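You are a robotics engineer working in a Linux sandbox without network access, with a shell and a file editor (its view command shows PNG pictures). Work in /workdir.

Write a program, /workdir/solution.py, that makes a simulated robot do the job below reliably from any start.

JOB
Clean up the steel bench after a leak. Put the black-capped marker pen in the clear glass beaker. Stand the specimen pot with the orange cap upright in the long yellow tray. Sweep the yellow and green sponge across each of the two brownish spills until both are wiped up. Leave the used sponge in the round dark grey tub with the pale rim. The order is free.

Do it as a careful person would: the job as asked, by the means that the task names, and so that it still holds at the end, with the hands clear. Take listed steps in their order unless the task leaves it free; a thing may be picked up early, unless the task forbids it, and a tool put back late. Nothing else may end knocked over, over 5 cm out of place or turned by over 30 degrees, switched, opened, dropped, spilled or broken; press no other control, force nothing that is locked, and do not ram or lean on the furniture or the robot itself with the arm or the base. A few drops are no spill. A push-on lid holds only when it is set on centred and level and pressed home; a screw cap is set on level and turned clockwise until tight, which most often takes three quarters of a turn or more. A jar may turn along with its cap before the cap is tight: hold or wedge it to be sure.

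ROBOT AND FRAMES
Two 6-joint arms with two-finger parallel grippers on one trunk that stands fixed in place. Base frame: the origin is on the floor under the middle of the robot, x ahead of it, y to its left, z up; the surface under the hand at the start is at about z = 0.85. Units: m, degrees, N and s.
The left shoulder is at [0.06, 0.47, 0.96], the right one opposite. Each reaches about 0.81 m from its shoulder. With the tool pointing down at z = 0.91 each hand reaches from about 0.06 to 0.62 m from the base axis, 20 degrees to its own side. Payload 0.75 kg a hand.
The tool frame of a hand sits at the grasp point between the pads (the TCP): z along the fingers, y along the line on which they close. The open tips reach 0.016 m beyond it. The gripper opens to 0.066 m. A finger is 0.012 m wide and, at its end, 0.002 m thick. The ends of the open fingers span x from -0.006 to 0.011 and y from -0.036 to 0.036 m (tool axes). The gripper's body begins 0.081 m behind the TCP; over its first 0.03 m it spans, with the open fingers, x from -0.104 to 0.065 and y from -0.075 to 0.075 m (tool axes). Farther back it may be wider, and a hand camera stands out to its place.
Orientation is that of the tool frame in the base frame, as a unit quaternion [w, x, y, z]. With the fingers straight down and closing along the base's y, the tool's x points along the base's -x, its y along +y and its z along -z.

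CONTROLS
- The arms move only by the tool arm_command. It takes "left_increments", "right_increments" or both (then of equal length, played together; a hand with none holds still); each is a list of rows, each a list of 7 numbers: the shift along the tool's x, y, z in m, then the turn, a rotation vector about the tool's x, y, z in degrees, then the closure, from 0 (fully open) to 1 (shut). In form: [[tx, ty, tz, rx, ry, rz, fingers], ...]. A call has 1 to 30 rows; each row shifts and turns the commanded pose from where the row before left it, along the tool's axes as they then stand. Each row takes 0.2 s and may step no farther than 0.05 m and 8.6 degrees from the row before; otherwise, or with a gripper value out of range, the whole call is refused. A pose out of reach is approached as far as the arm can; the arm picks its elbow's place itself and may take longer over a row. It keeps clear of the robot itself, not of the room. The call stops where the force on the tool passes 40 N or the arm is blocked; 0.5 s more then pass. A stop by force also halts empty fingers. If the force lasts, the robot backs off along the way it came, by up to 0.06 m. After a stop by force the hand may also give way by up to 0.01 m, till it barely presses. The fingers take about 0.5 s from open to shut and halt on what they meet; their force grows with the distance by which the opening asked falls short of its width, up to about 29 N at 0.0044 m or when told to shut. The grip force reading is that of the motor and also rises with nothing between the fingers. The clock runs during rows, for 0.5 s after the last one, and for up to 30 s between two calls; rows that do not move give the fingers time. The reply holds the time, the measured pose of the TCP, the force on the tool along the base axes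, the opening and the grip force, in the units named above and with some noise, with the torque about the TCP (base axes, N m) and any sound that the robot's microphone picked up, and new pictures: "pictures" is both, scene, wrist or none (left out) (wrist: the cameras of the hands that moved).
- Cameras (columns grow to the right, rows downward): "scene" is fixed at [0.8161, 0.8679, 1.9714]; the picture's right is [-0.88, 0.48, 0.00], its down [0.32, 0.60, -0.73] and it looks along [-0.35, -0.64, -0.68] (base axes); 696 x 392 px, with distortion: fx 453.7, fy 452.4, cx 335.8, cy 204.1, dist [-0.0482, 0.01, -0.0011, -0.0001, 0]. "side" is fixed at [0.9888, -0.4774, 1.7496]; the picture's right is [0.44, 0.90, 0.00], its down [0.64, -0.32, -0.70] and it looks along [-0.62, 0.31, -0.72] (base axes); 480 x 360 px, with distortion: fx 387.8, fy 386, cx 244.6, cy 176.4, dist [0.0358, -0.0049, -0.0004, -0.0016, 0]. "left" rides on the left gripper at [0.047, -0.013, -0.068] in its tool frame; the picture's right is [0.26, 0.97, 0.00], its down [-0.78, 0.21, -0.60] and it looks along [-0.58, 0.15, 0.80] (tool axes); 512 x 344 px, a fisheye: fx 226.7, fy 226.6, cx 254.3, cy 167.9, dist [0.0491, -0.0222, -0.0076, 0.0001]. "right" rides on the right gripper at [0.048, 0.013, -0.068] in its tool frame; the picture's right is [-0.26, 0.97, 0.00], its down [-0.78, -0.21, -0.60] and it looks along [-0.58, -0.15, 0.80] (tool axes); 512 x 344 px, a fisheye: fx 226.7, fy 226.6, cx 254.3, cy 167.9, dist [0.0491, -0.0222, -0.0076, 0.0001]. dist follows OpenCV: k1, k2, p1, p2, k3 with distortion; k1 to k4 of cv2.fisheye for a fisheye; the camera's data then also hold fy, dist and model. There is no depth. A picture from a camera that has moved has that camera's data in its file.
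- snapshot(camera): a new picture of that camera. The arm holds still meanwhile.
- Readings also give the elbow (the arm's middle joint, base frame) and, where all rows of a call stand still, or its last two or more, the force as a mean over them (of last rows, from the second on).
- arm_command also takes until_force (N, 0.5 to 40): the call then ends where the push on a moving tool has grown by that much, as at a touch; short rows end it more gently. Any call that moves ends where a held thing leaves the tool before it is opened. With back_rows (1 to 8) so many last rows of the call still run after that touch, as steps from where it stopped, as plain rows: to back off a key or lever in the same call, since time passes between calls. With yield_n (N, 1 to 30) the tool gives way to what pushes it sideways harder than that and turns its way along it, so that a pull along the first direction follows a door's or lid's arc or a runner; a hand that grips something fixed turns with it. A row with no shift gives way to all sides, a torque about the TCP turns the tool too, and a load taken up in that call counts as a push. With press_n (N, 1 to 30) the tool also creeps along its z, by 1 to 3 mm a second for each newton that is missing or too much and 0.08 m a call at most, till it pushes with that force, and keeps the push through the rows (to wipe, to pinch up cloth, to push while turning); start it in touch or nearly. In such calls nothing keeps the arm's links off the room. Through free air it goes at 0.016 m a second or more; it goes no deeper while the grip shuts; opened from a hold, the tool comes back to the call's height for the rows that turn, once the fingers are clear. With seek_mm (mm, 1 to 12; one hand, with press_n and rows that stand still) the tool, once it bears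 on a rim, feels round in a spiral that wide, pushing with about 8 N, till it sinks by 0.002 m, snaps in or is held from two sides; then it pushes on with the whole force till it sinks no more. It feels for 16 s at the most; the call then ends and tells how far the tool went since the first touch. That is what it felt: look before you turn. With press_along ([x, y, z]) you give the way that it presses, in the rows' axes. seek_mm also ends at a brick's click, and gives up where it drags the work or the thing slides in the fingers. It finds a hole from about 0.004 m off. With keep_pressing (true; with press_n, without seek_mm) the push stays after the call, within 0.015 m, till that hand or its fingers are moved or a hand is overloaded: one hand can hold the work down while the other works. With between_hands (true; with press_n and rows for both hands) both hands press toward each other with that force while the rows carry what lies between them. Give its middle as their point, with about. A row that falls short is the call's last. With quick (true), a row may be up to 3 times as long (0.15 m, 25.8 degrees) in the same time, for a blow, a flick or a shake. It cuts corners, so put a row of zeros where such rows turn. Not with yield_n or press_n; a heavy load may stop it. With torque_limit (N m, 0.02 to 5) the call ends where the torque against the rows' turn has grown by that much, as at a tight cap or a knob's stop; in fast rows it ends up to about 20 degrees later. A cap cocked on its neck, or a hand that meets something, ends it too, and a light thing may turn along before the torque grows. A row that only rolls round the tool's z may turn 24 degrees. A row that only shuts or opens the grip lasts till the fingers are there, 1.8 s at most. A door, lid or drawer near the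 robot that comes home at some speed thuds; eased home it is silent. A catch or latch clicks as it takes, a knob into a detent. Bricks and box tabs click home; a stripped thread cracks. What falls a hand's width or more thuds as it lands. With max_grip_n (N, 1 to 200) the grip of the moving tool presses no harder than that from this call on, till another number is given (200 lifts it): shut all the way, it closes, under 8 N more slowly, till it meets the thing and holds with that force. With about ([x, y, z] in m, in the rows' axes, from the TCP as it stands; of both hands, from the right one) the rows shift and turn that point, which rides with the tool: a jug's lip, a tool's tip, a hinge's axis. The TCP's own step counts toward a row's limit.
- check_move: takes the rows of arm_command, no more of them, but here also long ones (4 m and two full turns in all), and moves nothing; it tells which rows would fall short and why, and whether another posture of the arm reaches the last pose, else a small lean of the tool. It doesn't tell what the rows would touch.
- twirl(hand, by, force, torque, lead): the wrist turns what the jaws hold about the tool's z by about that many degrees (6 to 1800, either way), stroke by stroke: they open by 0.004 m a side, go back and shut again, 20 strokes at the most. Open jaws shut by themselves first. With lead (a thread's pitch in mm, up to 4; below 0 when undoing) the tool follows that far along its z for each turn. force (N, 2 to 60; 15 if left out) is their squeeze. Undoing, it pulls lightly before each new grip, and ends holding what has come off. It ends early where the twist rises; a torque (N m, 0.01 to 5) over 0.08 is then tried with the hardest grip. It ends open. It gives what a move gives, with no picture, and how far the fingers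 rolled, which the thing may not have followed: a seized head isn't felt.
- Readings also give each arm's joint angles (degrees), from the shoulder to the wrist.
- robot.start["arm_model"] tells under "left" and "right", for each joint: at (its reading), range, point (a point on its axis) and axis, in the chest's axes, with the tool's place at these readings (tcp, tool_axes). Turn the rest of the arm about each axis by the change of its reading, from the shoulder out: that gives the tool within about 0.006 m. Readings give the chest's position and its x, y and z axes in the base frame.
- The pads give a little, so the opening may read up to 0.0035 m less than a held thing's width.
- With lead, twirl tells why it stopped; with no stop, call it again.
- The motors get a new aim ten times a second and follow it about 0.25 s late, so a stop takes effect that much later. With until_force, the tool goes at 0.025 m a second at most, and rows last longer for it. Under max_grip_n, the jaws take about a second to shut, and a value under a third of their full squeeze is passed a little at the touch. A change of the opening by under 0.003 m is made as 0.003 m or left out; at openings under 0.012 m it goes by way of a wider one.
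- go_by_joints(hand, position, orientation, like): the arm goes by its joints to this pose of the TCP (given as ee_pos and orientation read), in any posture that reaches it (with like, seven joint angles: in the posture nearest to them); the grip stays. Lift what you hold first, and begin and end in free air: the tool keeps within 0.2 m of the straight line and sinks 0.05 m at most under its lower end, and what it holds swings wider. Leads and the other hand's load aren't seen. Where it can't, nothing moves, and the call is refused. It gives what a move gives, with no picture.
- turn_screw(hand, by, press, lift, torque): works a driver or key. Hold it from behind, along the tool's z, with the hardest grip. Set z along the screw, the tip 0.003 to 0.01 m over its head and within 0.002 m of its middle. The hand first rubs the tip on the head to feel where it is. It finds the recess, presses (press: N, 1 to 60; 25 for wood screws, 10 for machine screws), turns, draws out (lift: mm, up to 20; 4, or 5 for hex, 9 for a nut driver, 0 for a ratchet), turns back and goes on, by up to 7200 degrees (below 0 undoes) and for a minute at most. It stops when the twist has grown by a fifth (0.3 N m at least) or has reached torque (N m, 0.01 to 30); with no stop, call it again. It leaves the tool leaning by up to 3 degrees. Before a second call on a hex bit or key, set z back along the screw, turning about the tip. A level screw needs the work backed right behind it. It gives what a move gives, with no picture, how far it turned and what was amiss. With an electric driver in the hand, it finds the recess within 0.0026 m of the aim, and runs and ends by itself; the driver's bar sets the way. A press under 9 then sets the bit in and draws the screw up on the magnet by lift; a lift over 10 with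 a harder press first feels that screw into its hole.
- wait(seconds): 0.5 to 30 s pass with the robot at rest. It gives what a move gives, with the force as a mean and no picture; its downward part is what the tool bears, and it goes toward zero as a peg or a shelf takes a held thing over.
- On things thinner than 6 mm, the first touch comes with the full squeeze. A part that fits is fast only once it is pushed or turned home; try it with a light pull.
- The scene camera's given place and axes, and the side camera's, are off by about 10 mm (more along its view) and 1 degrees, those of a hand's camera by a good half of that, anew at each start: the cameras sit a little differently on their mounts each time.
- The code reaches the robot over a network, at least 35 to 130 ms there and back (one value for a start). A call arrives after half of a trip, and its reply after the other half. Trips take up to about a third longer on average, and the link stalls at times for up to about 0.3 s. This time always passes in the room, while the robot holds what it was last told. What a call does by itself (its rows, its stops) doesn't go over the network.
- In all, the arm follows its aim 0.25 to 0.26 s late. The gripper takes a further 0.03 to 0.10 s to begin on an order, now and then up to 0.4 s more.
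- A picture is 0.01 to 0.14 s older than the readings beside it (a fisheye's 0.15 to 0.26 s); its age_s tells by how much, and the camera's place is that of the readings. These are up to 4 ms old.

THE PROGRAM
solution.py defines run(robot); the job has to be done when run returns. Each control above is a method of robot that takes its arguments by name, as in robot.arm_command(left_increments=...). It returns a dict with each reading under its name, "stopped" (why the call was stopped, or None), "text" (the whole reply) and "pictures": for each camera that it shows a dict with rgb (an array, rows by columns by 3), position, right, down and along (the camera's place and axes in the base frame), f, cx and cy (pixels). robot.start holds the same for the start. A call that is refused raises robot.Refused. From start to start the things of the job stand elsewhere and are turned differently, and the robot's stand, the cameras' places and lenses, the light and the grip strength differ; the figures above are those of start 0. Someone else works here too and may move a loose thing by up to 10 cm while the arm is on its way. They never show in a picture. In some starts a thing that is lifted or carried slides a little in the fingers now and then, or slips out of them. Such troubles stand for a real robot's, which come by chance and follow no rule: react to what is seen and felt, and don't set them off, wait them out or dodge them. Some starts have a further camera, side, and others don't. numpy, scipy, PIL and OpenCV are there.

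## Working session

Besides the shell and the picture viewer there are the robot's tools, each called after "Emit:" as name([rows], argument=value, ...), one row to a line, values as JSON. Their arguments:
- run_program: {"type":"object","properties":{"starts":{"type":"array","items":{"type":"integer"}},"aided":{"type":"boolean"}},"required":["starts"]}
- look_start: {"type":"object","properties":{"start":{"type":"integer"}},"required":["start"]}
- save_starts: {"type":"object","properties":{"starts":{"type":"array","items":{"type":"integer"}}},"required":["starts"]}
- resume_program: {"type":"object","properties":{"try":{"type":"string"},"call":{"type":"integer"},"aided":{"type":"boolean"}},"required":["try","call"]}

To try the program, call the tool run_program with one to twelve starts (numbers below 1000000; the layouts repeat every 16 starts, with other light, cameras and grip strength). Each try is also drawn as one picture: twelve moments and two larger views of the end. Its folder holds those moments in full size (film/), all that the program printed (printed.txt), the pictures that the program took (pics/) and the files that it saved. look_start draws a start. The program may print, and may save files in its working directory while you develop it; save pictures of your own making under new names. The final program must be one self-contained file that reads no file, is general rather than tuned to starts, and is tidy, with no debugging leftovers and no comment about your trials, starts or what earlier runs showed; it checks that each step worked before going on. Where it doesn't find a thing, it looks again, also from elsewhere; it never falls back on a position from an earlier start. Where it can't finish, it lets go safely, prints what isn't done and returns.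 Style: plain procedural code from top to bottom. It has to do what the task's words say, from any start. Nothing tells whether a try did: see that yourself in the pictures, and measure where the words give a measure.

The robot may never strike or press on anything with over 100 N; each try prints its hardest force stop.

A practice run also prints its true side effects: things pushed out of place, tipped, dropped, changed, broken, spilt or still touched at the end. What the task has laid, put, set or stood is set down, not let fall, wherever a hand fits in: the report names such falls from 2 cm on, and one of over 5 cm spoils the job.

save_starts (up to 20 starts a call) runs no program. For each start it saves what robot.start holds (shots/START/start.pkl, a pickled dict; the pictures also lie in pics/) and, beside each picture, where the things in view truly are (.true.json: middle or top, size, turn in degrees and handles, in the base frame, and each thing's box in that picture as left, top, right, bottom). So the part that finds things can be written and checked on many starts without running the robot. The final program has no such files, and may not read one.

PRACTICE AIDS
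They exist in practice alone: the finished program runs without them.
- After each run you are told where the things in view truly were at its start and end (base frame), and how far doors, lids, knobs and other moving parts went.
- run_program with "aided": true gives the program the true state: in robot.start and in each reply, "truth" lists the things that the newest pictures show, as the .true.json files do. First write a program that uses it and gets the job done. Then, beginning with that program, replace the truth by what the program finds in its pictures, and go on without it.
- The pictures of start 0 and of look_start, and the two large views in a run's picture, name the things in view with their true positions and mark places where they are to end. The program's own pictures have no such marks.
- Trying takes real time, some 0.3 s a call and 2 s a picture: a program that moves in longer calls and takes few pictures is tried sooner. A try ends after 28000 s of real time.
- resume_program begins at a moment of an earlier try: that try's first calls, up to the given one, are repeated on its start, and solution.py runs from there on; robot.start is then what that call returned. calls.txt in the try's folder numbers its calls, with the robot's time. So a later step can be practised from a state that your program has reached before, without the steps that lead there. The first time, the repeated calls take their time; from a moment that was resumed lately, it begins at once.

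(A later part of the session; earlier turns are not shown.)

```bash
cd /workdir && cat src/50_camera.py src/70_track.py src/75_spill.py
```

```text
# ---------------------------------------------------------------- cameras

def unit(v):
    return v / np.linalg.norm(v, axis=-1, keepdims=True)


def project(pic, points):
    c = (points - pic['at']) @ pic['axes']
    off = np.hypot(c[..., 0], c[..., 1]) + 1e-9
    radius = np.interp(np.arctan2(off, c[..., 2]), pic['angles'], pic['radii'], right=9.0)
    return c[..., :2] * (radius / off)[..., None] * pic['focal'] + pic['middle']


def sample(image, pixels, outside=0):
    pixels = pixels.astype(np.float32)
    return cv2.remap(image, pixels[..., 0], pixels[..., 1], cv2.INTER_LINEAR, borderValue=outside)


def silhouette(points, eye):
    """The corners of a convex body's outline, in order, as seen from the eye."""
    d = unit(points - eye)
    z = unit(d.mean(0))
    x = unit(np.cross(z, [0.31, 0.83, 0.46]))
    flat = np.column_stack([d @ x, d @ np.cross(z, x)]) / np.maximum(d @ z, 0.02)[:, None]
    return points[cv2.convexHull(flat.astype(np.float32), returnPoints=False).ravel()]


def meet(body, eye, rays):
    """Which of the rays from the eye meet a convex body."""
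    corners = silhouette(body, eye) - eye
    return (rays @ np.cross(corners, np.roll(corners, -1, 0)).astype(np.float32).T > 0).all(-1)


def covered(pic, points, margin=2):
    """The pixels that a convex body covers."""
    inside = meet((points - pic['at']) @ pic['axes'], np.zeros(3), pic['rays'])
    return cv2.dilate(np.uint8(inside), np.ones((2 * margin + 1,) * 2, np.uint8)) > 0


def read_picture(raw):
    """A camera's geometry, with its picture white-balanced."""
    u, _, v = np.linalg.svd(np.column_stack([raw['right'], raw['down'], raw['along']]))
    k = raw.get('dist', np.zeros(5))
    fisheye = raw.get('model') == 'fisheye'
    angles = np.linspace(0, 1.3 if fisheye else 1.05, 500)
    t = angles if fisheye else np.tan(angles)
    radii = t * np.polyval([k[3], k[2], k[1], k[0], 1] if fisheye else [k[4], k[1], k[0], 1], t * t)
    focal, middle = np.array([raw['f'], raw.get('fy', raw['f'])]), np.array([raw['cx'], raw['cy']])
    rgb = np.asarray(raw['rgb'], np.float32)
    flat = (np.stack(np.meshgrid(np.arange(rgb.shape[1]), np.arange(rgb.shape[0])), -1) - middle) / focal
    off = np.linalg.norm(flat, axis=-1) + 1e-9
    angle = np.interp(off, radii, angles)
    rays = np.dstack([flat * (np.sin(angle) / off)[..., None], np.cos(angle)]).astype(np.float32)
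    high, low = rgb.max(-1), rgb.min(-1)
    grey = (high > 90) & (high < 240) & (low > 0.8 * high)
    if grey.sum() > 500:
        cast = np.median(rgb[grey] / rgb[grey].mean(-1, keepdims=True), 0)
        rgb = np.minimum(rgb / cast, 255 / cast.max())
    return {'at': np.array(raw['position'], float), 'axes': u @ v, 'angles': angles, 'radii': radii, 'focal': focal,
            'middle': middle, 'rays': rays, 'rgb': cv2.GaussianBlur(rgb, (0, 0), 0.7),
            'hidden': (off > 1.11) & fisheye, 'hand': None}


def foam_mask(pic, expected):
    """A squeezed sponge has no fixed shape: its pixels are the patch of its colours that fills most of its place."""
    foam = cv2.morphologyEx(np.uint8(colour_score(pic, 'foam') > 0.55), cv2.MORPH_CLOSE, np.ones((13, 13), np.uint8))
    labels = cv2.connectedComponents(foam)[1]
    counts = np.bincount(labels[expected], minlength=2)[1:]
    if counts.max() < 0.2 * expected.sum():
        return expected
    mask = np.zeros(labels.shape, np.uint8)
    cv2.fillConvexPoly(mask, cv2.convexHull(cv2.findNonZero(np.uint8(labels == counts.argmax() + 1))), 1)
    return cv2.dilate(mask, np.ones((11, 11), np.uint8)) > 0


def attach_to_hand(pic, hand):
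    """Correct a hand camera's place by its measured mount, and mask the fingers and what they hold."""
    place, axes = tcp(hand)
    shift, twist = rig[hand]['mount']
    pic.update(hand=hand, at=pic['at'] + axes @ shift, axes=axes @ twist @ axes.T @ pic['axes'])
    for side in (-1, 1):
        points = place + finger_points(opening(hand), side) @ axes.T
        pic['hidden'] = pic['hidden'] | covered(pic, points[:12]) | covered(pic, points[8:], 4)
    pic['fingers'] = pic['hidden']
    held = rig[hand]['held']
    if held:
        load = covered(pic, place + load_points(held) @ axes.T, 3)
        pic['hidden'] = pic['hidden'] | (foam_mask(pic, load) if held['name'] == 'sponge' else load)
    rig[hand]['view'] = dict(pic, at=(pic['at'] - place) @ axes, axes=axes.T @ pic['axes'])
    return pic


def share_in_view(hand, pose, points):
    """The share of the points that the hand's camera would see from a pose, past its fingers and its load."""
    view = rig[hand]['view']
    return (sample(np.float32(view['hidden']), project(view, (points - pose[0]) @ pose[1])[None], 1) == 0).mean()


def snapshot(camera):
    rig['reply'] = rig['robot'].wait(seconds=0.5)
    return read_picture(rig['robot'].snapshot(camera=camera)['pictures'][camera])


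def look(camera):
    pic = snapshot(camera)
    return attach_to_hand(pic, camera) if camera in HANDS else pic


# ---------------------------------------------------------------- fitting outlines

def outline_of(body, beside=None):
    """A function that gives points and tangents along a convex body's outline from an eye, where no other overlaps."""
    def outline(eye):
        corners = silhouette(body, eye)
        sides = np.roll(corners, -1, 0) - corners
        rays = unit(corners - eye)
        ends = np.r_[0, np.cumsum(np.linalg.norm(np.roll(rays, -1, 0) - rays, axis=1) + 1e-9)]
        at = np.interp((np.arange(80) + 0.5) / 80 * ends[-1], ends, np.arange(len(ends)))
        i = at.astype(int)
        points = corners[i] + (at - i)[:, None] * sides[i]
        bare = slice(None) if beside is None else ~meet(beside, eye, points - eye)
        return points[bare], unit(sides[i])[bare]
    return outline


def fit_outline(pic, score, outline, centre, axes, spread, reaches=(12, 7, 4, 2), contrast=0.25, line=False):
    """Move a body until its outline lies where the score drops (or, with line, peaks).

    The spread tells how far it is expected to shift (m) and to turn (degrees) about each base axis. Returns its
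    pose, the share of the outline that is in view, and the share of that which the picture bears out.
    """
    hidden = pic['hidden'].astype(np.float32)
    spread = np.r_[spread[:3], np.radians(spread[3:])]
    change = np.zeros(6)

    def placed(x, points):
        return centre + x[:3] + points @ (Rotation.from_rotvec(x[3:]).as_matrix() @ axes).T

    for span in reaches:
        now = Rotation.from_rotvec(change[3:]).as_matrix() @ axes
        points, tangents = outline((pic['at'] - centre - change[:3]) @ now)
        pixels = project(pic, placed(change, points))
        ahead = project(pic, placed(change, points + 1e-4 * tangents)) - pixels
        normals = unit(ahead[:, ::-1] * [1, -1] + 1e-12)
        steps = np.arange(-span - 2, span + 2.1, 0.5)
        track = pixels[:, None] + steps[:, None] * normals[:, None]
        profile, blocked = sample(score, track), sample(hidden, track, 1) > 0
        if line:
            edge = profile[:, 4:-4]
        else:
            edge = (profile[:, :-8] + profile[:, 2:-6] - profile[:, 6:-2] - profile[:, 8:]) / 2
        blocked = blocked[:, :-8] | blocked[:, 4:-4] | blocked[:, 8:]
        edge = np.where(blocked, 0, edge)
        best = (edge * (1 - 0.3 * (steps[4:-4] / span) ** 2)).argmax(1)
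        in_view = ~blocked[:, 2 * span]
        found = edge[np.arange(len(best)), best] > contrast
        if not line:
            colours = sample(pic['rgb'], track)
            slope = np.linalg.norm(colours[:, 2:-6] - colours[:, 6:-2], axis=-1)
            best = (slope * (np.abs(np.arange(slope.shape[1]) - best[:, None]) <= 2)).argmax(1)
        edges = pixels + steps[4:-4][best, None] * normals
        if found.sum() < 6:
            return {'centre': centre, 'axes': axes, 'in_view': in_view.mean(), 'support': 0.0}

        def misses(x):
            return ((project(pic, placed(x, points)) - edges) * normals).sum(1)

        def residuals(x):
            miss = misses(x)[found]
            soft = max(0.7, span / 3)
            return np.r_[np.sign(miss) * np.sqrt(np.log1p((miss / soft) ** 2)), x / spread]

        change = least_squares(residuals, change, x_scale=spread, method='lm', max_nfev=70).x
    good = found & in_view & (np.abs(misses(change)) < 1.5)
    return {'centre': centre + change[:3], 'axes': Rotation.from_rotvec(change[3:]).as_matrix() @ axes,
            'in_view': in_view.mean(), 'support': good.sum() / max(in_view.sum(), 1)}


def fingertip_outline(width):
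    """Points and tangents along the edges by which the hand's camera sees the two fingertips."""
    points, tangents = [], []
    for side in (-1, 1):
        corners = np.array([[0.0145, 0.0181, -0.0218], [0.0065, 0.003, TIP], [0.0065, 0.001, TIP],
                            [-0.0033, 0.001, TIP], [-0.0269, 0.0072, -0.0518]]) + [0.001, width / 2, 0]
        corners[:, 1] *= side
        for i, shares in ((0, np.linspace(0, 0.93, 16)), (2, np.linspace(0.15, 0.85, 8)), (3, np.linspace(0.05, 1, 20))):
            edge = corners[i + 1] - corners[i]
            points += [corners[i] + t * edge for t in shares]
            tangents += [unit(-side * edge)] * len(shares)
    return np.array(points), np.array(tangents)


def measure_mount(hand, pics):
    """Find from the open fingers how the hand's camera really sits. The last picture is of the present pose."""
    place, axes = tcp(hand)
    pic = dict(pics[-1], at=(pics[-1]['at'] - place) @ axes, axes=axes.T @ pics[-1]['axes'])
    brightest = np.max([p['rgb'].max(-1) for p in pics], 0)
    dark = np.clip((140 - brightest) / 60, 0, 1)
    points, tangents = fingertip_outline(opening(hand))
    fits = [fit_outline(pic, dark, lambda eye: (points - pic['at'], tangents), pic['at'] + [dx, 0, dz], np.eye(3),
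                        [0.01, 0.01, 0.015, 0.5, 0.5, 0.5], (30, 20, 12, 6, 3, 2))
            for dx in (-0.005, 0.005) for dz in (-0.008, 0.008)]
    fit = max(fits, key=lambda f: f['support'])
    if fit['support'] > 0.6:
        rig[hand]['mount'] = (pic['at'] - fit['centre']) @ fit['axes'], fit['axes'].T
    return fit['support']
# ---------------------------------------------------------------- keeping track of the things

THINGS = ('rack', 'tub', 'tray', 'beaker', 'pot', 'sponge', 'pen')
SURE = {'rack': 0.6, 'tub': 0.7, 'tray': 0.7, 'beaker': 0.78, 'pot': 0.9, 'lying pot': 0.78, 'sponge': 0.85,
        'sponge on edge': 0.85, 'pen': 0.8}
SYMMETRY = {'rack': 180, 'tray': 180, 'sponge': 180, 'sponge on edge': 180, 'pen': 360, 'lying pot': 360}


def apart(a, b):
    return np.linalg.norm((a['centre'] - b['centre'])[:2])


def turned(a, b):
    """Degrees by which a thing is turned from one sighting to another."""
    return wrap(b['yaw'] - a['yaw'], SYMMETRY[b['form']]) if b['form'] in SYMMETRY else 0.0


def alike(a, b):
    return a['form'] == b['form'] and apart(a, b) < 0.042 and abs(turned(a, b)) < 20


def resting(form, place, yaw, doubt=0.01):
    return {'form': form, 'centre': np.r_[place[:2], HEIGHT[form]], 'yaw': yaw * (form in SYMMETRY), 'doubt': doubt}


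def doubt(pic, point):
    """About how far off a picture places this point."""
    return 0.003 + (0.06 * np.sum((point - pic['at']) ** 2) / (pic['at'][2] - BENCH) if pic['hand'] else 0.022)


def sighting(pic, name):
    """The best fit that convinces on its own, or a fair one that lies where the thing was. Else None."""
    old, good = world.get(name), []
    for fit in candidates(pic, name):
        if name == 'tray' and old and fit['in_view'] < 0.6:     # with its ends hidden it can't be placed lengthways
            fit['centre'] = fit['centre'] - along(fit['yaw']) * ((fit['centre'] - old['centre']) @ along(fit['yaw']))
        fit['expected'] = old is not None and alike(old, fit)
        if fit['expected']:
            enough = {'tray': 0.18, 'tub': 0.12}.get(name, 0.3)
            convincing = fit['support'] > SURE[fit['form']] - 0.2 * min(2 * fit['in_view'], 1) and fit['in_view'] > enough
        else:
            convincing = fit['support'] > SURE[fit['form']] and fit['in_view'] > 0.8
        if convincing and (name == 'rack' or in_work_area(fit['centre'])):
            good.append(fit)
    if not good:
        return None
    fit = max(good, key=lambda f: f['support'] * np.sqrt(f['in_view']))
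    fit['yaw'] = old['yaw'] + turned(old, fit) if fit['expected'] else fit['yaw'] * (fit['form'] in SYMMETRY)
    fit['doubt'] = doubt(pic, fit['centre']) / fit['in_view']
    return fit


def agree(name, pics):
    """Place a thing where most of the pictures put it."""
    world.pop(name, None)
    fits = [fit for fit in (sighting(pic, name) for pic in pics) if fit]
    groups = [[g for g in fits if alike(f, g)] for f in fits]
    if groups:
        group = max(groups, key=lambda group: sum(f['support'] ** 4 / f['doubt'] for f in group))
        weights = [f['doubt'] ** -2 for f in group]
        centre = np.average([f['centre'] for f in group], 0, weights)
        yaw = group[0]['yaw'] + np.average([turned(group[0], f) for f in group], 0, weights)
        world[name] = resting(group[0]['form'], centre, yaw, sum(weights) ** -0.5)


def refresh(pic, name):
    """Take a thing to be where this picture shows it. Returns the sighting."""
    fit = sighting(pic, name)
    if fit:
        world[name] = dict(world[name], lost=False, **fit)
    return fit


def update(pic, target):
    """Refresh the target, and any other thing that the picture shows better than before or in a new place."""
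    for name in [n for n in THINGS if n not in (target, 'rack') and n in world and not world[n].get('away')]:
        old = world[name]
        old['doubt'] *= 1.1
        fit = sighting(pic, name) if np.linalg.norm(old['centre'] - pic['at']) < 0.42 else None
        if fit and (fit['doubt'] < old['doubt'] if fit['expected'] else 2.5 * fit['doubt'] < apart(fit, old) < 0.14):
            world[name] = dict(old, **resting(fit['form'], fit['centre'], fit['yaw'], fit['doubt']))
    return refresh(pic, target)


def obstacles(ignore=()):
    """What stands on the bench, as blocks."""
    sizes = {'tub': (0.99, 0.108, (0, 0)), 'tray': (0.892, 0, (0.122, 0.028)), 'beaker': (0.945, 0.038, (0, 0)),
             'pot': (0.925, 0.021, (0, 0)), 'lying pot': (0.892, 0.021, (0.05, 0)), 'pen': (0.868, 0.009, (0.06, 0)),
             'sponge': (0.882, 0, (0.048, 0.033)), 'sponge on edge': (0.915, 0, (0.048, 0.016))}
    if 'pen' not in world or world['pen'].get('lost'):     # then it may be sticking out of the beaker
        sizes['beaker'] = (0.985, 0.065, (0, 0))
    things = [world[name] for name in sizes if name in world and name not in ignore]
    blocks = [block(thing['centre'], *sizes[thing['form']], thing['yaw']) for thing in things if not thing.get('away')]
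    if 'rack' in world:
        x, y = world['rack']['centre'][:2]
        blocks += [block([x, y], 0.957, 0, (0.028, 0.065)),                  # its tubes
                   block([x + 0.46, y], 0.9, 0, (0.5, 1.5)),                 # racks and dishes beside it
                   block([x + 0.44, y - 0.48], 0.885, 0, (0.5, 0.09)),       # turntable
                   block([x + 0.56, y], 1.0, 0, (0.5, 1.5)),                 # instruments behind
                   block([x + 0.48, y - 1.08], 1.2, 0, (0.5, 0.5))]          # wire loops and incubator
    return blocks
# ---------------------------------------------------------------- finding the spills

def stains(pic, level, smallest):
    """Brownish patches on the bare bench."""
    score = colour_score(pic, 'tan').copy()
    for name, radius, top in (('pot', 0.035, 0.925), ('sponge', 0.068, 0.915), ('tub', 0.12, 0.995)):
        if name in world and not world[name].get('away'):
            score[covered(pic, np.r_[world[name]['centre'][:2], 0] + ring(radius, (BENCH - 0.02, top), 12))] = 0
    view, in_view = top_view(pic, score, BENCH)
    mask = (view > level) & in_work_area(MAP_XY + [0.04, 0])
    if 'tray' in world:
        mask &= footprint_gap(MAP_XY, block(world['tray']['centre'], 0, 0, (0.122, 0.028), world['tray']['yaw'])) > 0.05
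    found = patches(cv2.morphologyEx(np.uint8(mask), cv2.MORPH_CLOSE, np.ones((5, 5), np.uint8)), smallest, 0.01)
    unseen = MAP_XY[cv2.morphologyEx(np.uint8(in_view), cv2.MORPH_GRADIENT, np.ones((3, 3), np.uint8)) > 0]
    for patch in found:
        patch['whole'] = np.linalg.norm(unseen[:, None] - patch['points'][::7], axis=-1).min(initial=1) > 0.006
        patch['doubt'] = doubt(pic, np.r_[patch['middle'], BENCH])
    return found


def find_spills(pics):
    """The two brownish patches on which the pictures agree best, each as the points that it covers and those left to wipe."""
    found = [patch for pic in pics for patch in stains(pic, 0.45, 0.0008)]
    spills = []
    while found and len(spills) < 2:
        groups = [[q for q in found if np.linalg.norm(q['middle'] - p['middle']) < 0.05] for p in found]
        group = max(groups, key=lambda group: sum(len(p['points']) for p in group))
        weights = [(len(p['points']) / p['doubt']) ** 2 * (1 if p['whole'] else 0.1) for p in group]
        middle = np.average([p['middle'] for p in group], 0, weights)
        best = group[np.argmax(weights)]
        points = best['points'] + middle - best['middle']
        spills.append({'points': points, 'left': points})
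        found = [p for p in found if np.linalg.norm(p['middle'] - middle) > 0.07]
    return spills
```

```bash
cd /workdir && cat src/80_act.py
```

```text
# ---------------------------------------------------------------- going and looking

PARK = {'left': (np.array([0.32, 0.47, 1.14]), tool_axes(0, 0)), 'right': (np.array([0.32, -0.47, 1.14]), tool_axes(0, 0))}
SURVEY = {'right': ((0.3, -0.35, 10, 0), (0.3, -0.14, 20, 0), (0.38, -0.2, 15, 10)),    # x, y, heading, lean
          'left': ((0.3, 0.13, -20, 0), (0.39, 0.19, -15, 10), (0.37, 0.32, -10, 0), (0.44, 0.44, 0, 0), (0.29, 0.45, 0, 0))}


def load_points(held):
    return None if held is None else held['centre'] + GRIP[held['form']]['shape'] @ held['axes'].T


def holder(name):
    return next((hand for hand in HANDS if rig[hand]['held'] and rig[hand]['held']['name'] == name), None)


def way_to(hand, pose):
    return route(hand, tcp(hand), pose, obstacles(), opening(hand), load_points(rig[hand]['held']))


def go(hand, pose):
    """Go round the obstacles to a pose, with the other arm out of the way."""
    other = HANDS[hand == 'left']
    if pose is not PARK[hand] and np.linalg.norm(tcp(other)[0] - PARK[other][0]) > 0.03:
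        go(other, PARK[other])
    poses, room = way_to(hand, pose)
    if room < 0:
        raise Trouble('no clear way for the %s hand' % hand)
    move(hand, poses)


def go_to_best(hand, options):
    """Go to the cheapest of the options (cost, pose, details) to which there is a way. Returns its details.

    Poses from which the work has gone wrong before cost more.
    """
    def total(option):
        place, axes = option[1]
        return option[0] + 3 * sum(np.linalg.norm(place - p) < 0.03 and np.linalg.norm(axes - a) < 0.7 for p, a in rig['shunned'])

    for _, pose, details in sorted([option for option in options if option[0] < np.inf], key=total)[:12]:
        if way_to(hand, pose)[1] > 0.003:
            rig['chosen'] = pose
            go(hand, pose)
            return details
    raise Trouble('no room for the %s hand to work in' % hand)


def look_at(hand, points, distance, earlier=()):
    """Take a picture from where the points are best in view, and from another side than the earlier pictures."""
    middle, options = points.mean(0), []
    blocks, load = obstacles(), load_points(rig[hand]['held'])
    offsets = [[0, aside, distance] for aside in (0.0, -0.1, 0.1)]
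    if load is None:
        offsets = [offsets[0], [-0.5 * distance, 0, 0.85 * distance]]
    for heading in bearing(middle - SHOULDER[hand]) + np.arange(-120, 121, 30):
        for lean in (-12, 0, 15, 30):
            for offset in offsets:
                axes = tool_axes(heading, lean)
                pose = middle - axes @ offset, axes
                side = unit(pose[0] + axes @ rig[hand]['view']['at'] - middle)
                cost = strain(hand, [pose], blocks, opening(hand), load) + abs(lean) / 15 + 3 * (1 - side[2])
                cost += 20 * (1 - share_in_view(hand, pose, points)) + np.linalg.norm(axes - tcp(hand)[1]) / 2
                cost += 12 * max([0.0] + [0.8 - np.linalg.norm(side - unit(pic['at'] - middle)) for pic in earlier])
                options.append((cost, pose, None))
    go_to_best(hand, options)
    return look(hand)


def peer_at(hand, points):
    """Take a picture from a pose near the present one at which the load hides least of the points."""
    (place, axes), options = tcp(hand), []
    heading, lean = heading_and_lean(axes)
    blocks, load = obstacles(), load_points(rig[hand]['held'])
    for shift in grid(np.arange(-0.08, 0.09, 0.04), np.arange(-0.08, 0.09, 0.04), [0.0, 0.05]):
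        for change in (-30, -15, 0, 15, 30):
            pose = place + turn(2, heading) @ shift, tool_axes(heading, lean + change)
            cost = 20 * (1 - share_in_view(hand, pose, points)) + 20 * np.linalg.norm(shift) + abs(change) / 20
            options.append((cost, pose))
    options = sorted(options, key=lambda option: option[0])[:120]
    go_to_best(hand, [(cost + strain(hand, [pose], blocks, opening(hand), load), pose, None) for cost, pose in options])
    return look(hand)


def sweep(hand):
    """Pictures of the hand's half of the bench; the first ones also serve to measure how its camera sits."""
    pics, plain = [], [read_picture(rig['robot'].start['pictures'][hand])]
    aside = (0, 1, -1)[rig['surveys'] % 3]
    for x, y, heading, lean in SURVEY[hand]:
        go(hand, (np.array([x, y + 0.03 * aside, 1.13]), tool_axes(heading + 25 * aside, lean)))
        plain.append(snapshot(hand))
        if not rig[hand]['measured'] and len(plain) > 2:
            rig[hand]['measured'] = measure_mount(hand, plain) > 0.8
        pics.append((plain[-1], rig['reply']))
    now = rig['reply']
    for pic, rig['reply'] in pics:
        attach_to_hand(pic, hand)
    rig['reply'] = now
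    return [pic for pic, _ in pics]


def fixed_pictures():
    return [look(camera) for camera in rig['robot'].start['pictures'] if camera not in HANDS]


def survey(names):
    """Look over the whole bench, each time from other places, and place these things anew. Returns the pictures."""
    pics = sweep('right') + sweep('left') + fixed_pictures()
    rig['surveys'] += 1
    for name in names:
        agree(name, pics)
    return pics


def nearest_hand(point):
    return min(HANDS, key=lambda hand: np.linalg.norm(point[:2] - SHOULDER[hand][:2]))


def find_again(name):
    """Look for a thing round the place where it last was, then all over the bench."""
    if name in world:
        point = np.r_[world.pop(name)['centre'][:2], BENCH]
        hand = nearest_hand(point)
        pics = [look_at(hand, point + ring(0.09, count=12), 0.24)]
        pics.append(look_at(hand, point + ring(0.09, count=12), 0.24, pics))
        agree(name, pics + fixed_pictures())
    if name not in world and rig['surveys'] < 5:
        survey([name])
    if name not in world:
        raise Trouble('the %s is nowhere to be seen' % name)


def locate(name):
    """A thing as it was last seen; one that has been missed is looked for first."""
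    if name not in world or world[name].get('lost'):
        find_again(name)
    return world[name]


def confirmed(name, test):
    """Whether one of up to four pictures of a thing, taken from different sides, passes the test."""
    hand, pics = nearest_hand(locate(name)['centre']), []
    for count in range(4):
        points = world[name]['centre'] + ring(0.04, count=8)
        pics.append(look_at(hand, points, 0.13, pics[1:]) if count else look(hand))
        if update(pics[-1], name) and test(pics[-1]):
            return True
    return False


def is_inside(name, vessel, test):
    """Whether a thing that was last seen at a vessel, or is nowhere on the bench, shows in that vessel."""
    if holder(name) or vessel not in world:
        return False
    if name in world and not (world[name].get('lost') and apart(world[name], world[vessel]) < 0.15):
        return False
    inside = confirmed(vessel, test)
    if inside or name in world:
        world[name] = dict(world.get(name) or resting(name, world[vessel]['centre'], 0), lost=True, away=inside)
    return inside


def rim_of(name):
    return world[name]['centre'] + RIMS[name] @ turn(2, world[name]['yaw']).T


def home_in(hand, name, path_for):
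    """From the first pose of a path to its second, which follow the thing as the hand's camera sees it.

    Where a load hides most of a vessel's rim, the hand first looks at it from aside.
    """
    held = rig[hand]['held']
    if held and share_in_view(hand, tcp(hand), rim_of(name)) < 0.45:
        if not update(peer_at(hand, rim_of(name)), name):
            world[name]['lost'] = True
            raise Trouble('the %s is not where it was' % name)
        go(hand, path_for(world[name])[0])
    for step in range(6):
        before = world[name]
        pic = look(hand)
        if held:
            measure_load(hand, pic)
        if not update(pic, name) and not (held and share_in_view(hand, tcp(hand), rim_of(name)) < 0.45):
            world[name]['lost'] = True
            raise Trouble('the %s is not where it was' % name)
        if not alike(before, world[name]) or (step and apart(before, world[name]) > 0.025):
            raise Trouble('the %s has been moved' % name)
        path = path_for(world[name])
        off = path[1][0] - tcp(hand)[0]
        if step and np.linalg.norm(off[:2]) < 0.002 + 0.002 * step and abs(off[2]) < 0.01:
            return path
        reach(hand, path[1])
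    raise Trouble('the hand does not come to rest over the %s' % name)


# ---------------------------------------------------------------- taking hold

# For each form: the opening on the way in and when shut, the squeeze, the opening read in a hold, its outer points.
POT_SHAPE = np.vstack([ring(0.021, (0.0065, -0.0065), 12), ring(0.017, (-0.035, -0.0645), 12)])
GRIP = {'pot': {'open': OPEN, 'shut': 0.0, 'force': 18, 'reads': (0.028, 0.047), 'shape': POT_SHAPE},
        'pen': {'open': 0.046, 'shut': 0.0, 'force': 22, 'reads': (0.011, 0.025),
                'shape': ring(0.009, np.linspace(-0.0675, 0.0675, 7), 6)[:, [2, 0, 1]]},
        'sponge': {'open': OPEN, 'shut': 0.038, 'force': 200, 'reads': (0.03, 0.05),
                   'shape': grid(np.linspace(-0.0475, 0.0475, 5), [-0.0325, 0, 0.0325], [-0.032, 0])},
        'sponge on edge': {'open': OPEN, 'shut': 0.014, 'force': 200, 'reads': (0.008, 0.028),
                           'shape': grid(np.linspace(-0.0475, 0.0475, 5), [-0.016, 0.016], [-0.065, -0.032, 0])}}
GRIP['lying pot'] = dict(GRIP['pot'], force=25)


def grasps(form):
    """Ways to take a thing: the heading from its own, the lean, how far ahead of its middle, and a cost."""
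    if form == 'pot':
        return [{'turn': t, 'lean': lean, 'shift': 0.0, 'cost': abs(lean - 15) / 15}
                for t in range(0, 360, 15) for lean in (5, 15, 25, 35, 45)]
    if form == 'lying pot':
        return [{'turn': 180 * (lean < 0), 'lean': lean, 'shift': 0.0, 'cost': 0.0} for lean in (-35, -25, -15, 35, 45)]
    if form == 'pen':
        return [{'turn': t, 'lean': lean, 'shift': shift, 'cost': abs(lean - 25) / 15 + t / 180}
                for t in (0, 180) for lean in (-15, 0, 10, 20, 30) for shift in (-0.05, -0.02, 0.02)]
    return [{'turn': t, 'lean': lean, 'shift': 0.0, 'side': side, 'cost': abs(lean - 20) / 15}
            for t in (0, 180) for lean in (0, 10, 20, 28, 36) for side in (-1, 1)]


def grasp_path(thing, grasp):
    """Two poses to look from, and the poses from there to the hold.

    The flat sponge is as wide as the open fingers. So the hand rolls aside, puts one finger down beside it, nudges it
    with that finger and meanwhile rolls level, which brings the other finger down clear of its edge.
    """
    heading = thing['yaw'] + grasp['turn']
    axes = tool_axes(heading, grasp['lean'])
    point = thing['centre'] + grasp['shift'] * along(heading)
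    if thing['form'] != 'sponge':
        depth, back = {'pot': (0.002, 0.042), 'lying pot': (0.003, 0.042), 'pen': (0.009, 0.03),
                       'sponge on edge': (-0.022, 0.055)}[thing['form']]
        hold = point - axes @ [0.002, 0, depth], axes
        return [shifted(hold, back=back + 0.06), shifted(hold, back=back), hold]
    side, path = grasp['side'], []
    point = point + 0.008 * np.tan(np.radians(grasp['lean'])) * along(heading)
    for gap, depth, roll in ((0.008, -0.008, 18), (0.008, 0.008, 18), (-0.0015, 0.008, 16), (-0.001, 0.008, 9),
                             (-0.001, 0.008, 0), (-0.001, 0.019, 0)):
        rolled = Rotation.from_rotvec(np.radians(-side * roll) * along(heading)).as_matrix() @ axes
        tip = point + side * (0.0325 + gap) * along(heading + 90) - depth * UP
        path.append((tip - rolled @ [0.003, side * 0.034, TIP], rolled))
    return [shifted(path[-1], back=0.11)] + path


def hold_of(name, thing, pose):
    """A thing's pose in the axes of a tool that has shut on it. A fallen pot is held as a tilted upright one."""
    heading = heading_and_lean(pose[1])[0]
    yaw = heading + 180 * round(wrap(thing['yaw'] - heading) / 180) * (SYMMETRY.get(thing['form']) == 360)
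    form, tilt = ('pot', -90) if thing['form'] == 'lying pot' else (thing['form'], 0)
    return {'name': name, 'form': form, 'centre': (thing['centre'] - pose[0]) @ pose[1] * [1, 0, 1],
            'axes': pose[1].T @ turn(2, yaw) @ turn(1, tilt)}


def pose_with(held, centre, heading, lean):
    """The tool's pose that puts the middle of its load there."""
    axes = tool_axes(heading, lean)
    return centre - axes @ held['centre'], axes


def lean_for(up):
    """The lean at which this direction in the tool's axes points up."""
    return np.degrees(np.arctan2(-up[0], -up[2]))


def measure_load(hand, pic):
    """A pen can turn and slide in the fingers: fit it anew, if they don't hide its far end."""
    held, (place, axes) = rig[hand]['held'], tcp(hand)
    if held['name'] != 'pen':
        return
    local = dict(rig[hand]['view'], hidden=pic['fingers'])
    pivot, fits = np.array([0.002, 0, 0.01]), []
    for pitch in (0, -8, 8, -18, 18, -30, 30):
        centre = pivot + turn(1, pitch) @ (held['centre'] - pivot)
        fits.append(fit_outline(local, colour_score(pic, 'dark'), pen_outline, centre, turn(1, pitch) @ held['axes'],
                                [0.006, 0.002, 0.006, 2, 6, 2], (12, 7, 4, 2), 0.18))
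    fit = max(fits, key=lambda f: f['support'] * (f['in_view'] > 0.55))
    if fit['support'] > 0.7 and fit['in_view'] > 0.55:
        held.update(centre=fit['centre'], axes=fit['axes'])


def straddle(hand, grasp):
    """Get the fingers down on both sides of the flat sponge. If the second one dents its top, nudge it again."""
    for stages in ((2, 3, 4, 5), (3, 3, 4, 5), (3, 3, 4, 5)):
        for stage in stages:
            move_through(hand, [grasp_path(world['sponge'], grasp)[stage]])
            fit = refresh(look(hand), 'sponge')
        if fit and fit['support'] > 0.9:
            break
    move_through(hand, [grasp_path(world['sponge'], grasp)[6]])


def pick(hand, name, options):
    """Take a thing with the best of these grasps (cost, grasp) and lift it."""
    form = world[name]['form']
    rig['handled'].add(name)
    set_fingers(hand, GRIP[form]['open'])
    grasp = go_to_best(hand, [(cost, grasp_path(world[name], g)[0], g) for cost, g in options])
    path = home_in(hand, name, lambda thing: grasp_path(thing, grasp))
    if clearance(hand, path[2:], obstacles([name]), opening(hand)) < 0:
        raise Trouble('no room for the fingers at the %s' % name)
    if form == 'pen':
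        move_through(hand, [shifted(path[2], up=0.008)])
        lower(hand, shifted(path[2], up=-0.014))
        move(hand, [shifted(tcp(hand), up=0.001)])
    elif form == 'sponge':
        straddle(hand, grasp)
    else:
        reach(hand, path[2])
    set_fingers(hand, GRIP[form]['shut'], GRIP[form]['force'])
    rig[hand]['held'] = hold_of(name, world[name], tcp(hand))
    world[name]['away'] = True
    if not grips(hand):
        raise Trouble('the fingers missed the %s' % name)
    move_through(hand, [shifted(tcp(hand), up=0.045)])
    measure_load(hand, look(hand))


def let_go(hand):
    """Stop pressing, open the fingers, and note the thing where they held it."""
    follow(hand, [tcp(hand)])
    held, (place, axes) = rig[hand]['held'], tcp(hand)
    rig[hand]['held'] = None
    set_fingers(hand, OPEN)
    world[held['name']] = resting(held['form'], place + axes @ held['centre'], bearing((axes @ held['axes'])[:, 0]))


def sponge_clings(hand):
    """Whether foam shows right at a fingertip or fills much of the picture, and isn't the sponge lying below."""
    pic, (place, axes) = look(hand), tcp(hand)
    foam = np.float32(colour_score(pic, 'foam') > 0.55)
    beside = place + grid([0.003], [-0.03, 0.03], [0.012, 0.016, 0.02]) @ axes.T
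    touching = sample(cv2.blur(foam, (7, 7)), project(pic, beside)[None]).max() > 0.5
    return (foam.mean() > 0.1 or touching) and not refresh(pic, 'sponge')


def shed_sponge(hand):
    """Let the sponge go. Foam catches on a finger that is drawn off slowly, so the hand is snatched away."""
    held, low = rig[hand]['held'], tcp(hand)
    let_go(hand)
    for twist in (12, -12, 20, -20, None):
        away = 0.1 * unit(UP @ tcp(hand)[1] - UP)
        command(hand, [[*away.tolist(), 0.0, 0.0, 0.0, 0.0], [0.0] * 7], quick=True)
        if not sponge_clings(hand):
            return
        if twist:
            follow(hand, straight(tcp(hand), low) + straight(low, (low[0], turn(2, twist) @ low[1])), True)
    set_fingers(hand, GRIP[held['form']]['shut'])
    rig[hand]['held'] = held
    world['sponge']['away'] = True
    raise Trouble('the sponge clings to the fingers')


def set_down(hand, pose):
    """Lower the load until it rests at about this pose."""
    move_through(hand, [shifted(pose, up=0.016)])
    if not lower(hand, shifted(pose, up=-0.025)):
        raise Trouble('nothing bears the %s' % rig[hand]['held']['name'])


def put_on_bench(hand, spots):
    """Lay or stand the load at the best of these spots (cost, spot), and draw the hand away."""
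    held = rig[hand]['held']
    pose = go_to_best(hand, [(extra + cost, shifted(pose, up=0.045), pose)
                             for extra, spot in spots for cost, pose in bench_poses(hand, held, spot)])
    set_down(hand, pose)
    if held['name'] == 'sponge':
        shed_sponge(hand)
    else:
        let_go(hand)
        move_through(hand, [shifted(tcp(hand), back=0.04), shifted(tcp(hand), back=0.08, up=0.02)])


def bench_poses(hand, held, spot):
    """Poses, with their cost, that rest a load at a spot."""
    lean = lean_for(held['axes'][:, 2])
    if held['form'] == 'pot':
        headings = bearing(spot['centre'] - SHOULDER[hand]) + np.arange(-150, 151, 30)
    else:
        ahead = bearing((tool_axes(0, lean) @ held['axes'])[:, 0])
        headings = spot['yaw'] - ahead + np.arange(0, 360, SYMMETRY[held['form']])
    poses = [pose_with(held, spot['centre'], heading, lean) for heading in headings]
    blocks = obstacles([held['name']])
    return [(strain(hand, [pose, shifted(pose, back=0.08, up=0.02)], blocks, OPEN, load_points(held)), pose) for pose in poses]


def rated_grasps(hand, name, thing, use):
    """The grasps that are possible, cheapest first, with the cost of what is then done with that hold."""
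    blocks, rated = obstacles([name]), []
    for grasp in grasps(thing['form']):
        path = grasp_path(thing, grasp)
        cost = grasp['cost'] + strain(hand, path[:3] + path[-1:], blocks, GRIP[thing['form']]['open'])
        if cost < np.inf:
            rated.append((cost + use(hand, hold_of(name, thing, path[-1])), grasp))
    return sorted([option for option in rated if option[0] < np.inf], key=lambda option: option[0])


def remembered(use):
    """The same cost function, worked out once for each kind of hold."""
    known = {}

    def cost(hand, held):
        key = hand, tuple(np.round(held['centre'], 3) + 0), tuple(np.round(held['axes'][:, 0], 2) + 0)
        if key not in known:
            known[key] = use(hand, held)
        return known[key]
    return cost


def free_spots(name, hand):
    """Clear places on the bench that lie handy for this hand and near to the thing."""
    form, back = 'pot' if name == 'pot' else world[name]['form'], world['rack']['centre'][0] - 0.11
    points = grid(np.arange(world['front'], max(back, world['front'] + 0.01), 0.03), np.arange(-0.3, 0.5, 0.03), [HEIGHT[form]])
    gaps = np.min([footprint_gap(points, b) for b in obstacles([name])]
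                  + [np.linalg.norm(points[:, None, :2] - spill['left'][::9], axis=-1).min(1, initial=1) + 0.02
                     for spill in world['spills']], 0)
    reaches = [np.linalg.norm((points - SHOULDER[h])[:, :2], axis=1) for h in (hand, nearest_hand(world[name]['centre']))]
    costs = np.maximum(0.12 - gaps, 0) + sum(np.maximum(r - 0.52, 0) + np.maximum(0.3 - r, 0) for r in reaches)
    costs += 0.1 * np.linalg.norm(points - world[name]['centre'], axis=1)
    turns = (0, -35, 35, 90) if form in SYMMETRY else (0,)
    best = [points[i] for i in np.argsort(costs) if gaps[i] > 0.07][:10]
    return [resting(form, point, bearing(point - SHOULDER[hand]) + t) for point in best for t in turns]


def spots_for(hand, name, use):
    """Free spots on the bench, each with the cost of taking the thing from there."""
    return [(min([cost for cost, _ in rated_grasps(hand, name, spot, use)], default=np.inf), spot)
            for spot in free_spots(name, hand)]


def take(hand, name, use):
    """Have a thing in this hand, in a hold that suits its use, and return that hold.

    If the thing lies badly for that, either hand first moves it to a better spot.
    """
    use, other = remembered(use), holder(name)
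    if other == hand and use(hand, rig[hand]['held']) < 25:
        return rig[hand]['held']
    if other:
        put_on_bench(other, spots_for(hand, name, use))
    for _ in range(3):
        direct = rated_grasps(hand, name, locate(name), use)
        least, relay = direct[0][0] - 6 if direct else np.inf, None
        for after, spot in spots_for(hand, name, use) if least > 2 else []:
            for carrier in HANDS if after < least else []:
                first = rated_grasps(carrier, name, world[name],
                                     remembered(lambda h, held: min(cost for cost, _ in bench_poses(h, held, spot))))
                if first and first[0][0] + after < least:
                    least, relay = first[0][0] + after, (carrier, first, spot)
        if relay is None:
            break
        pick(relay[0], name, relay[1])
        put_on_bench(relay[0], [(0, relay[2])])
    if not direct:
        raise Trouble('no way to take the %s' % name)
    pick(hand, name, direct)
    return rig[hand]['held']
```

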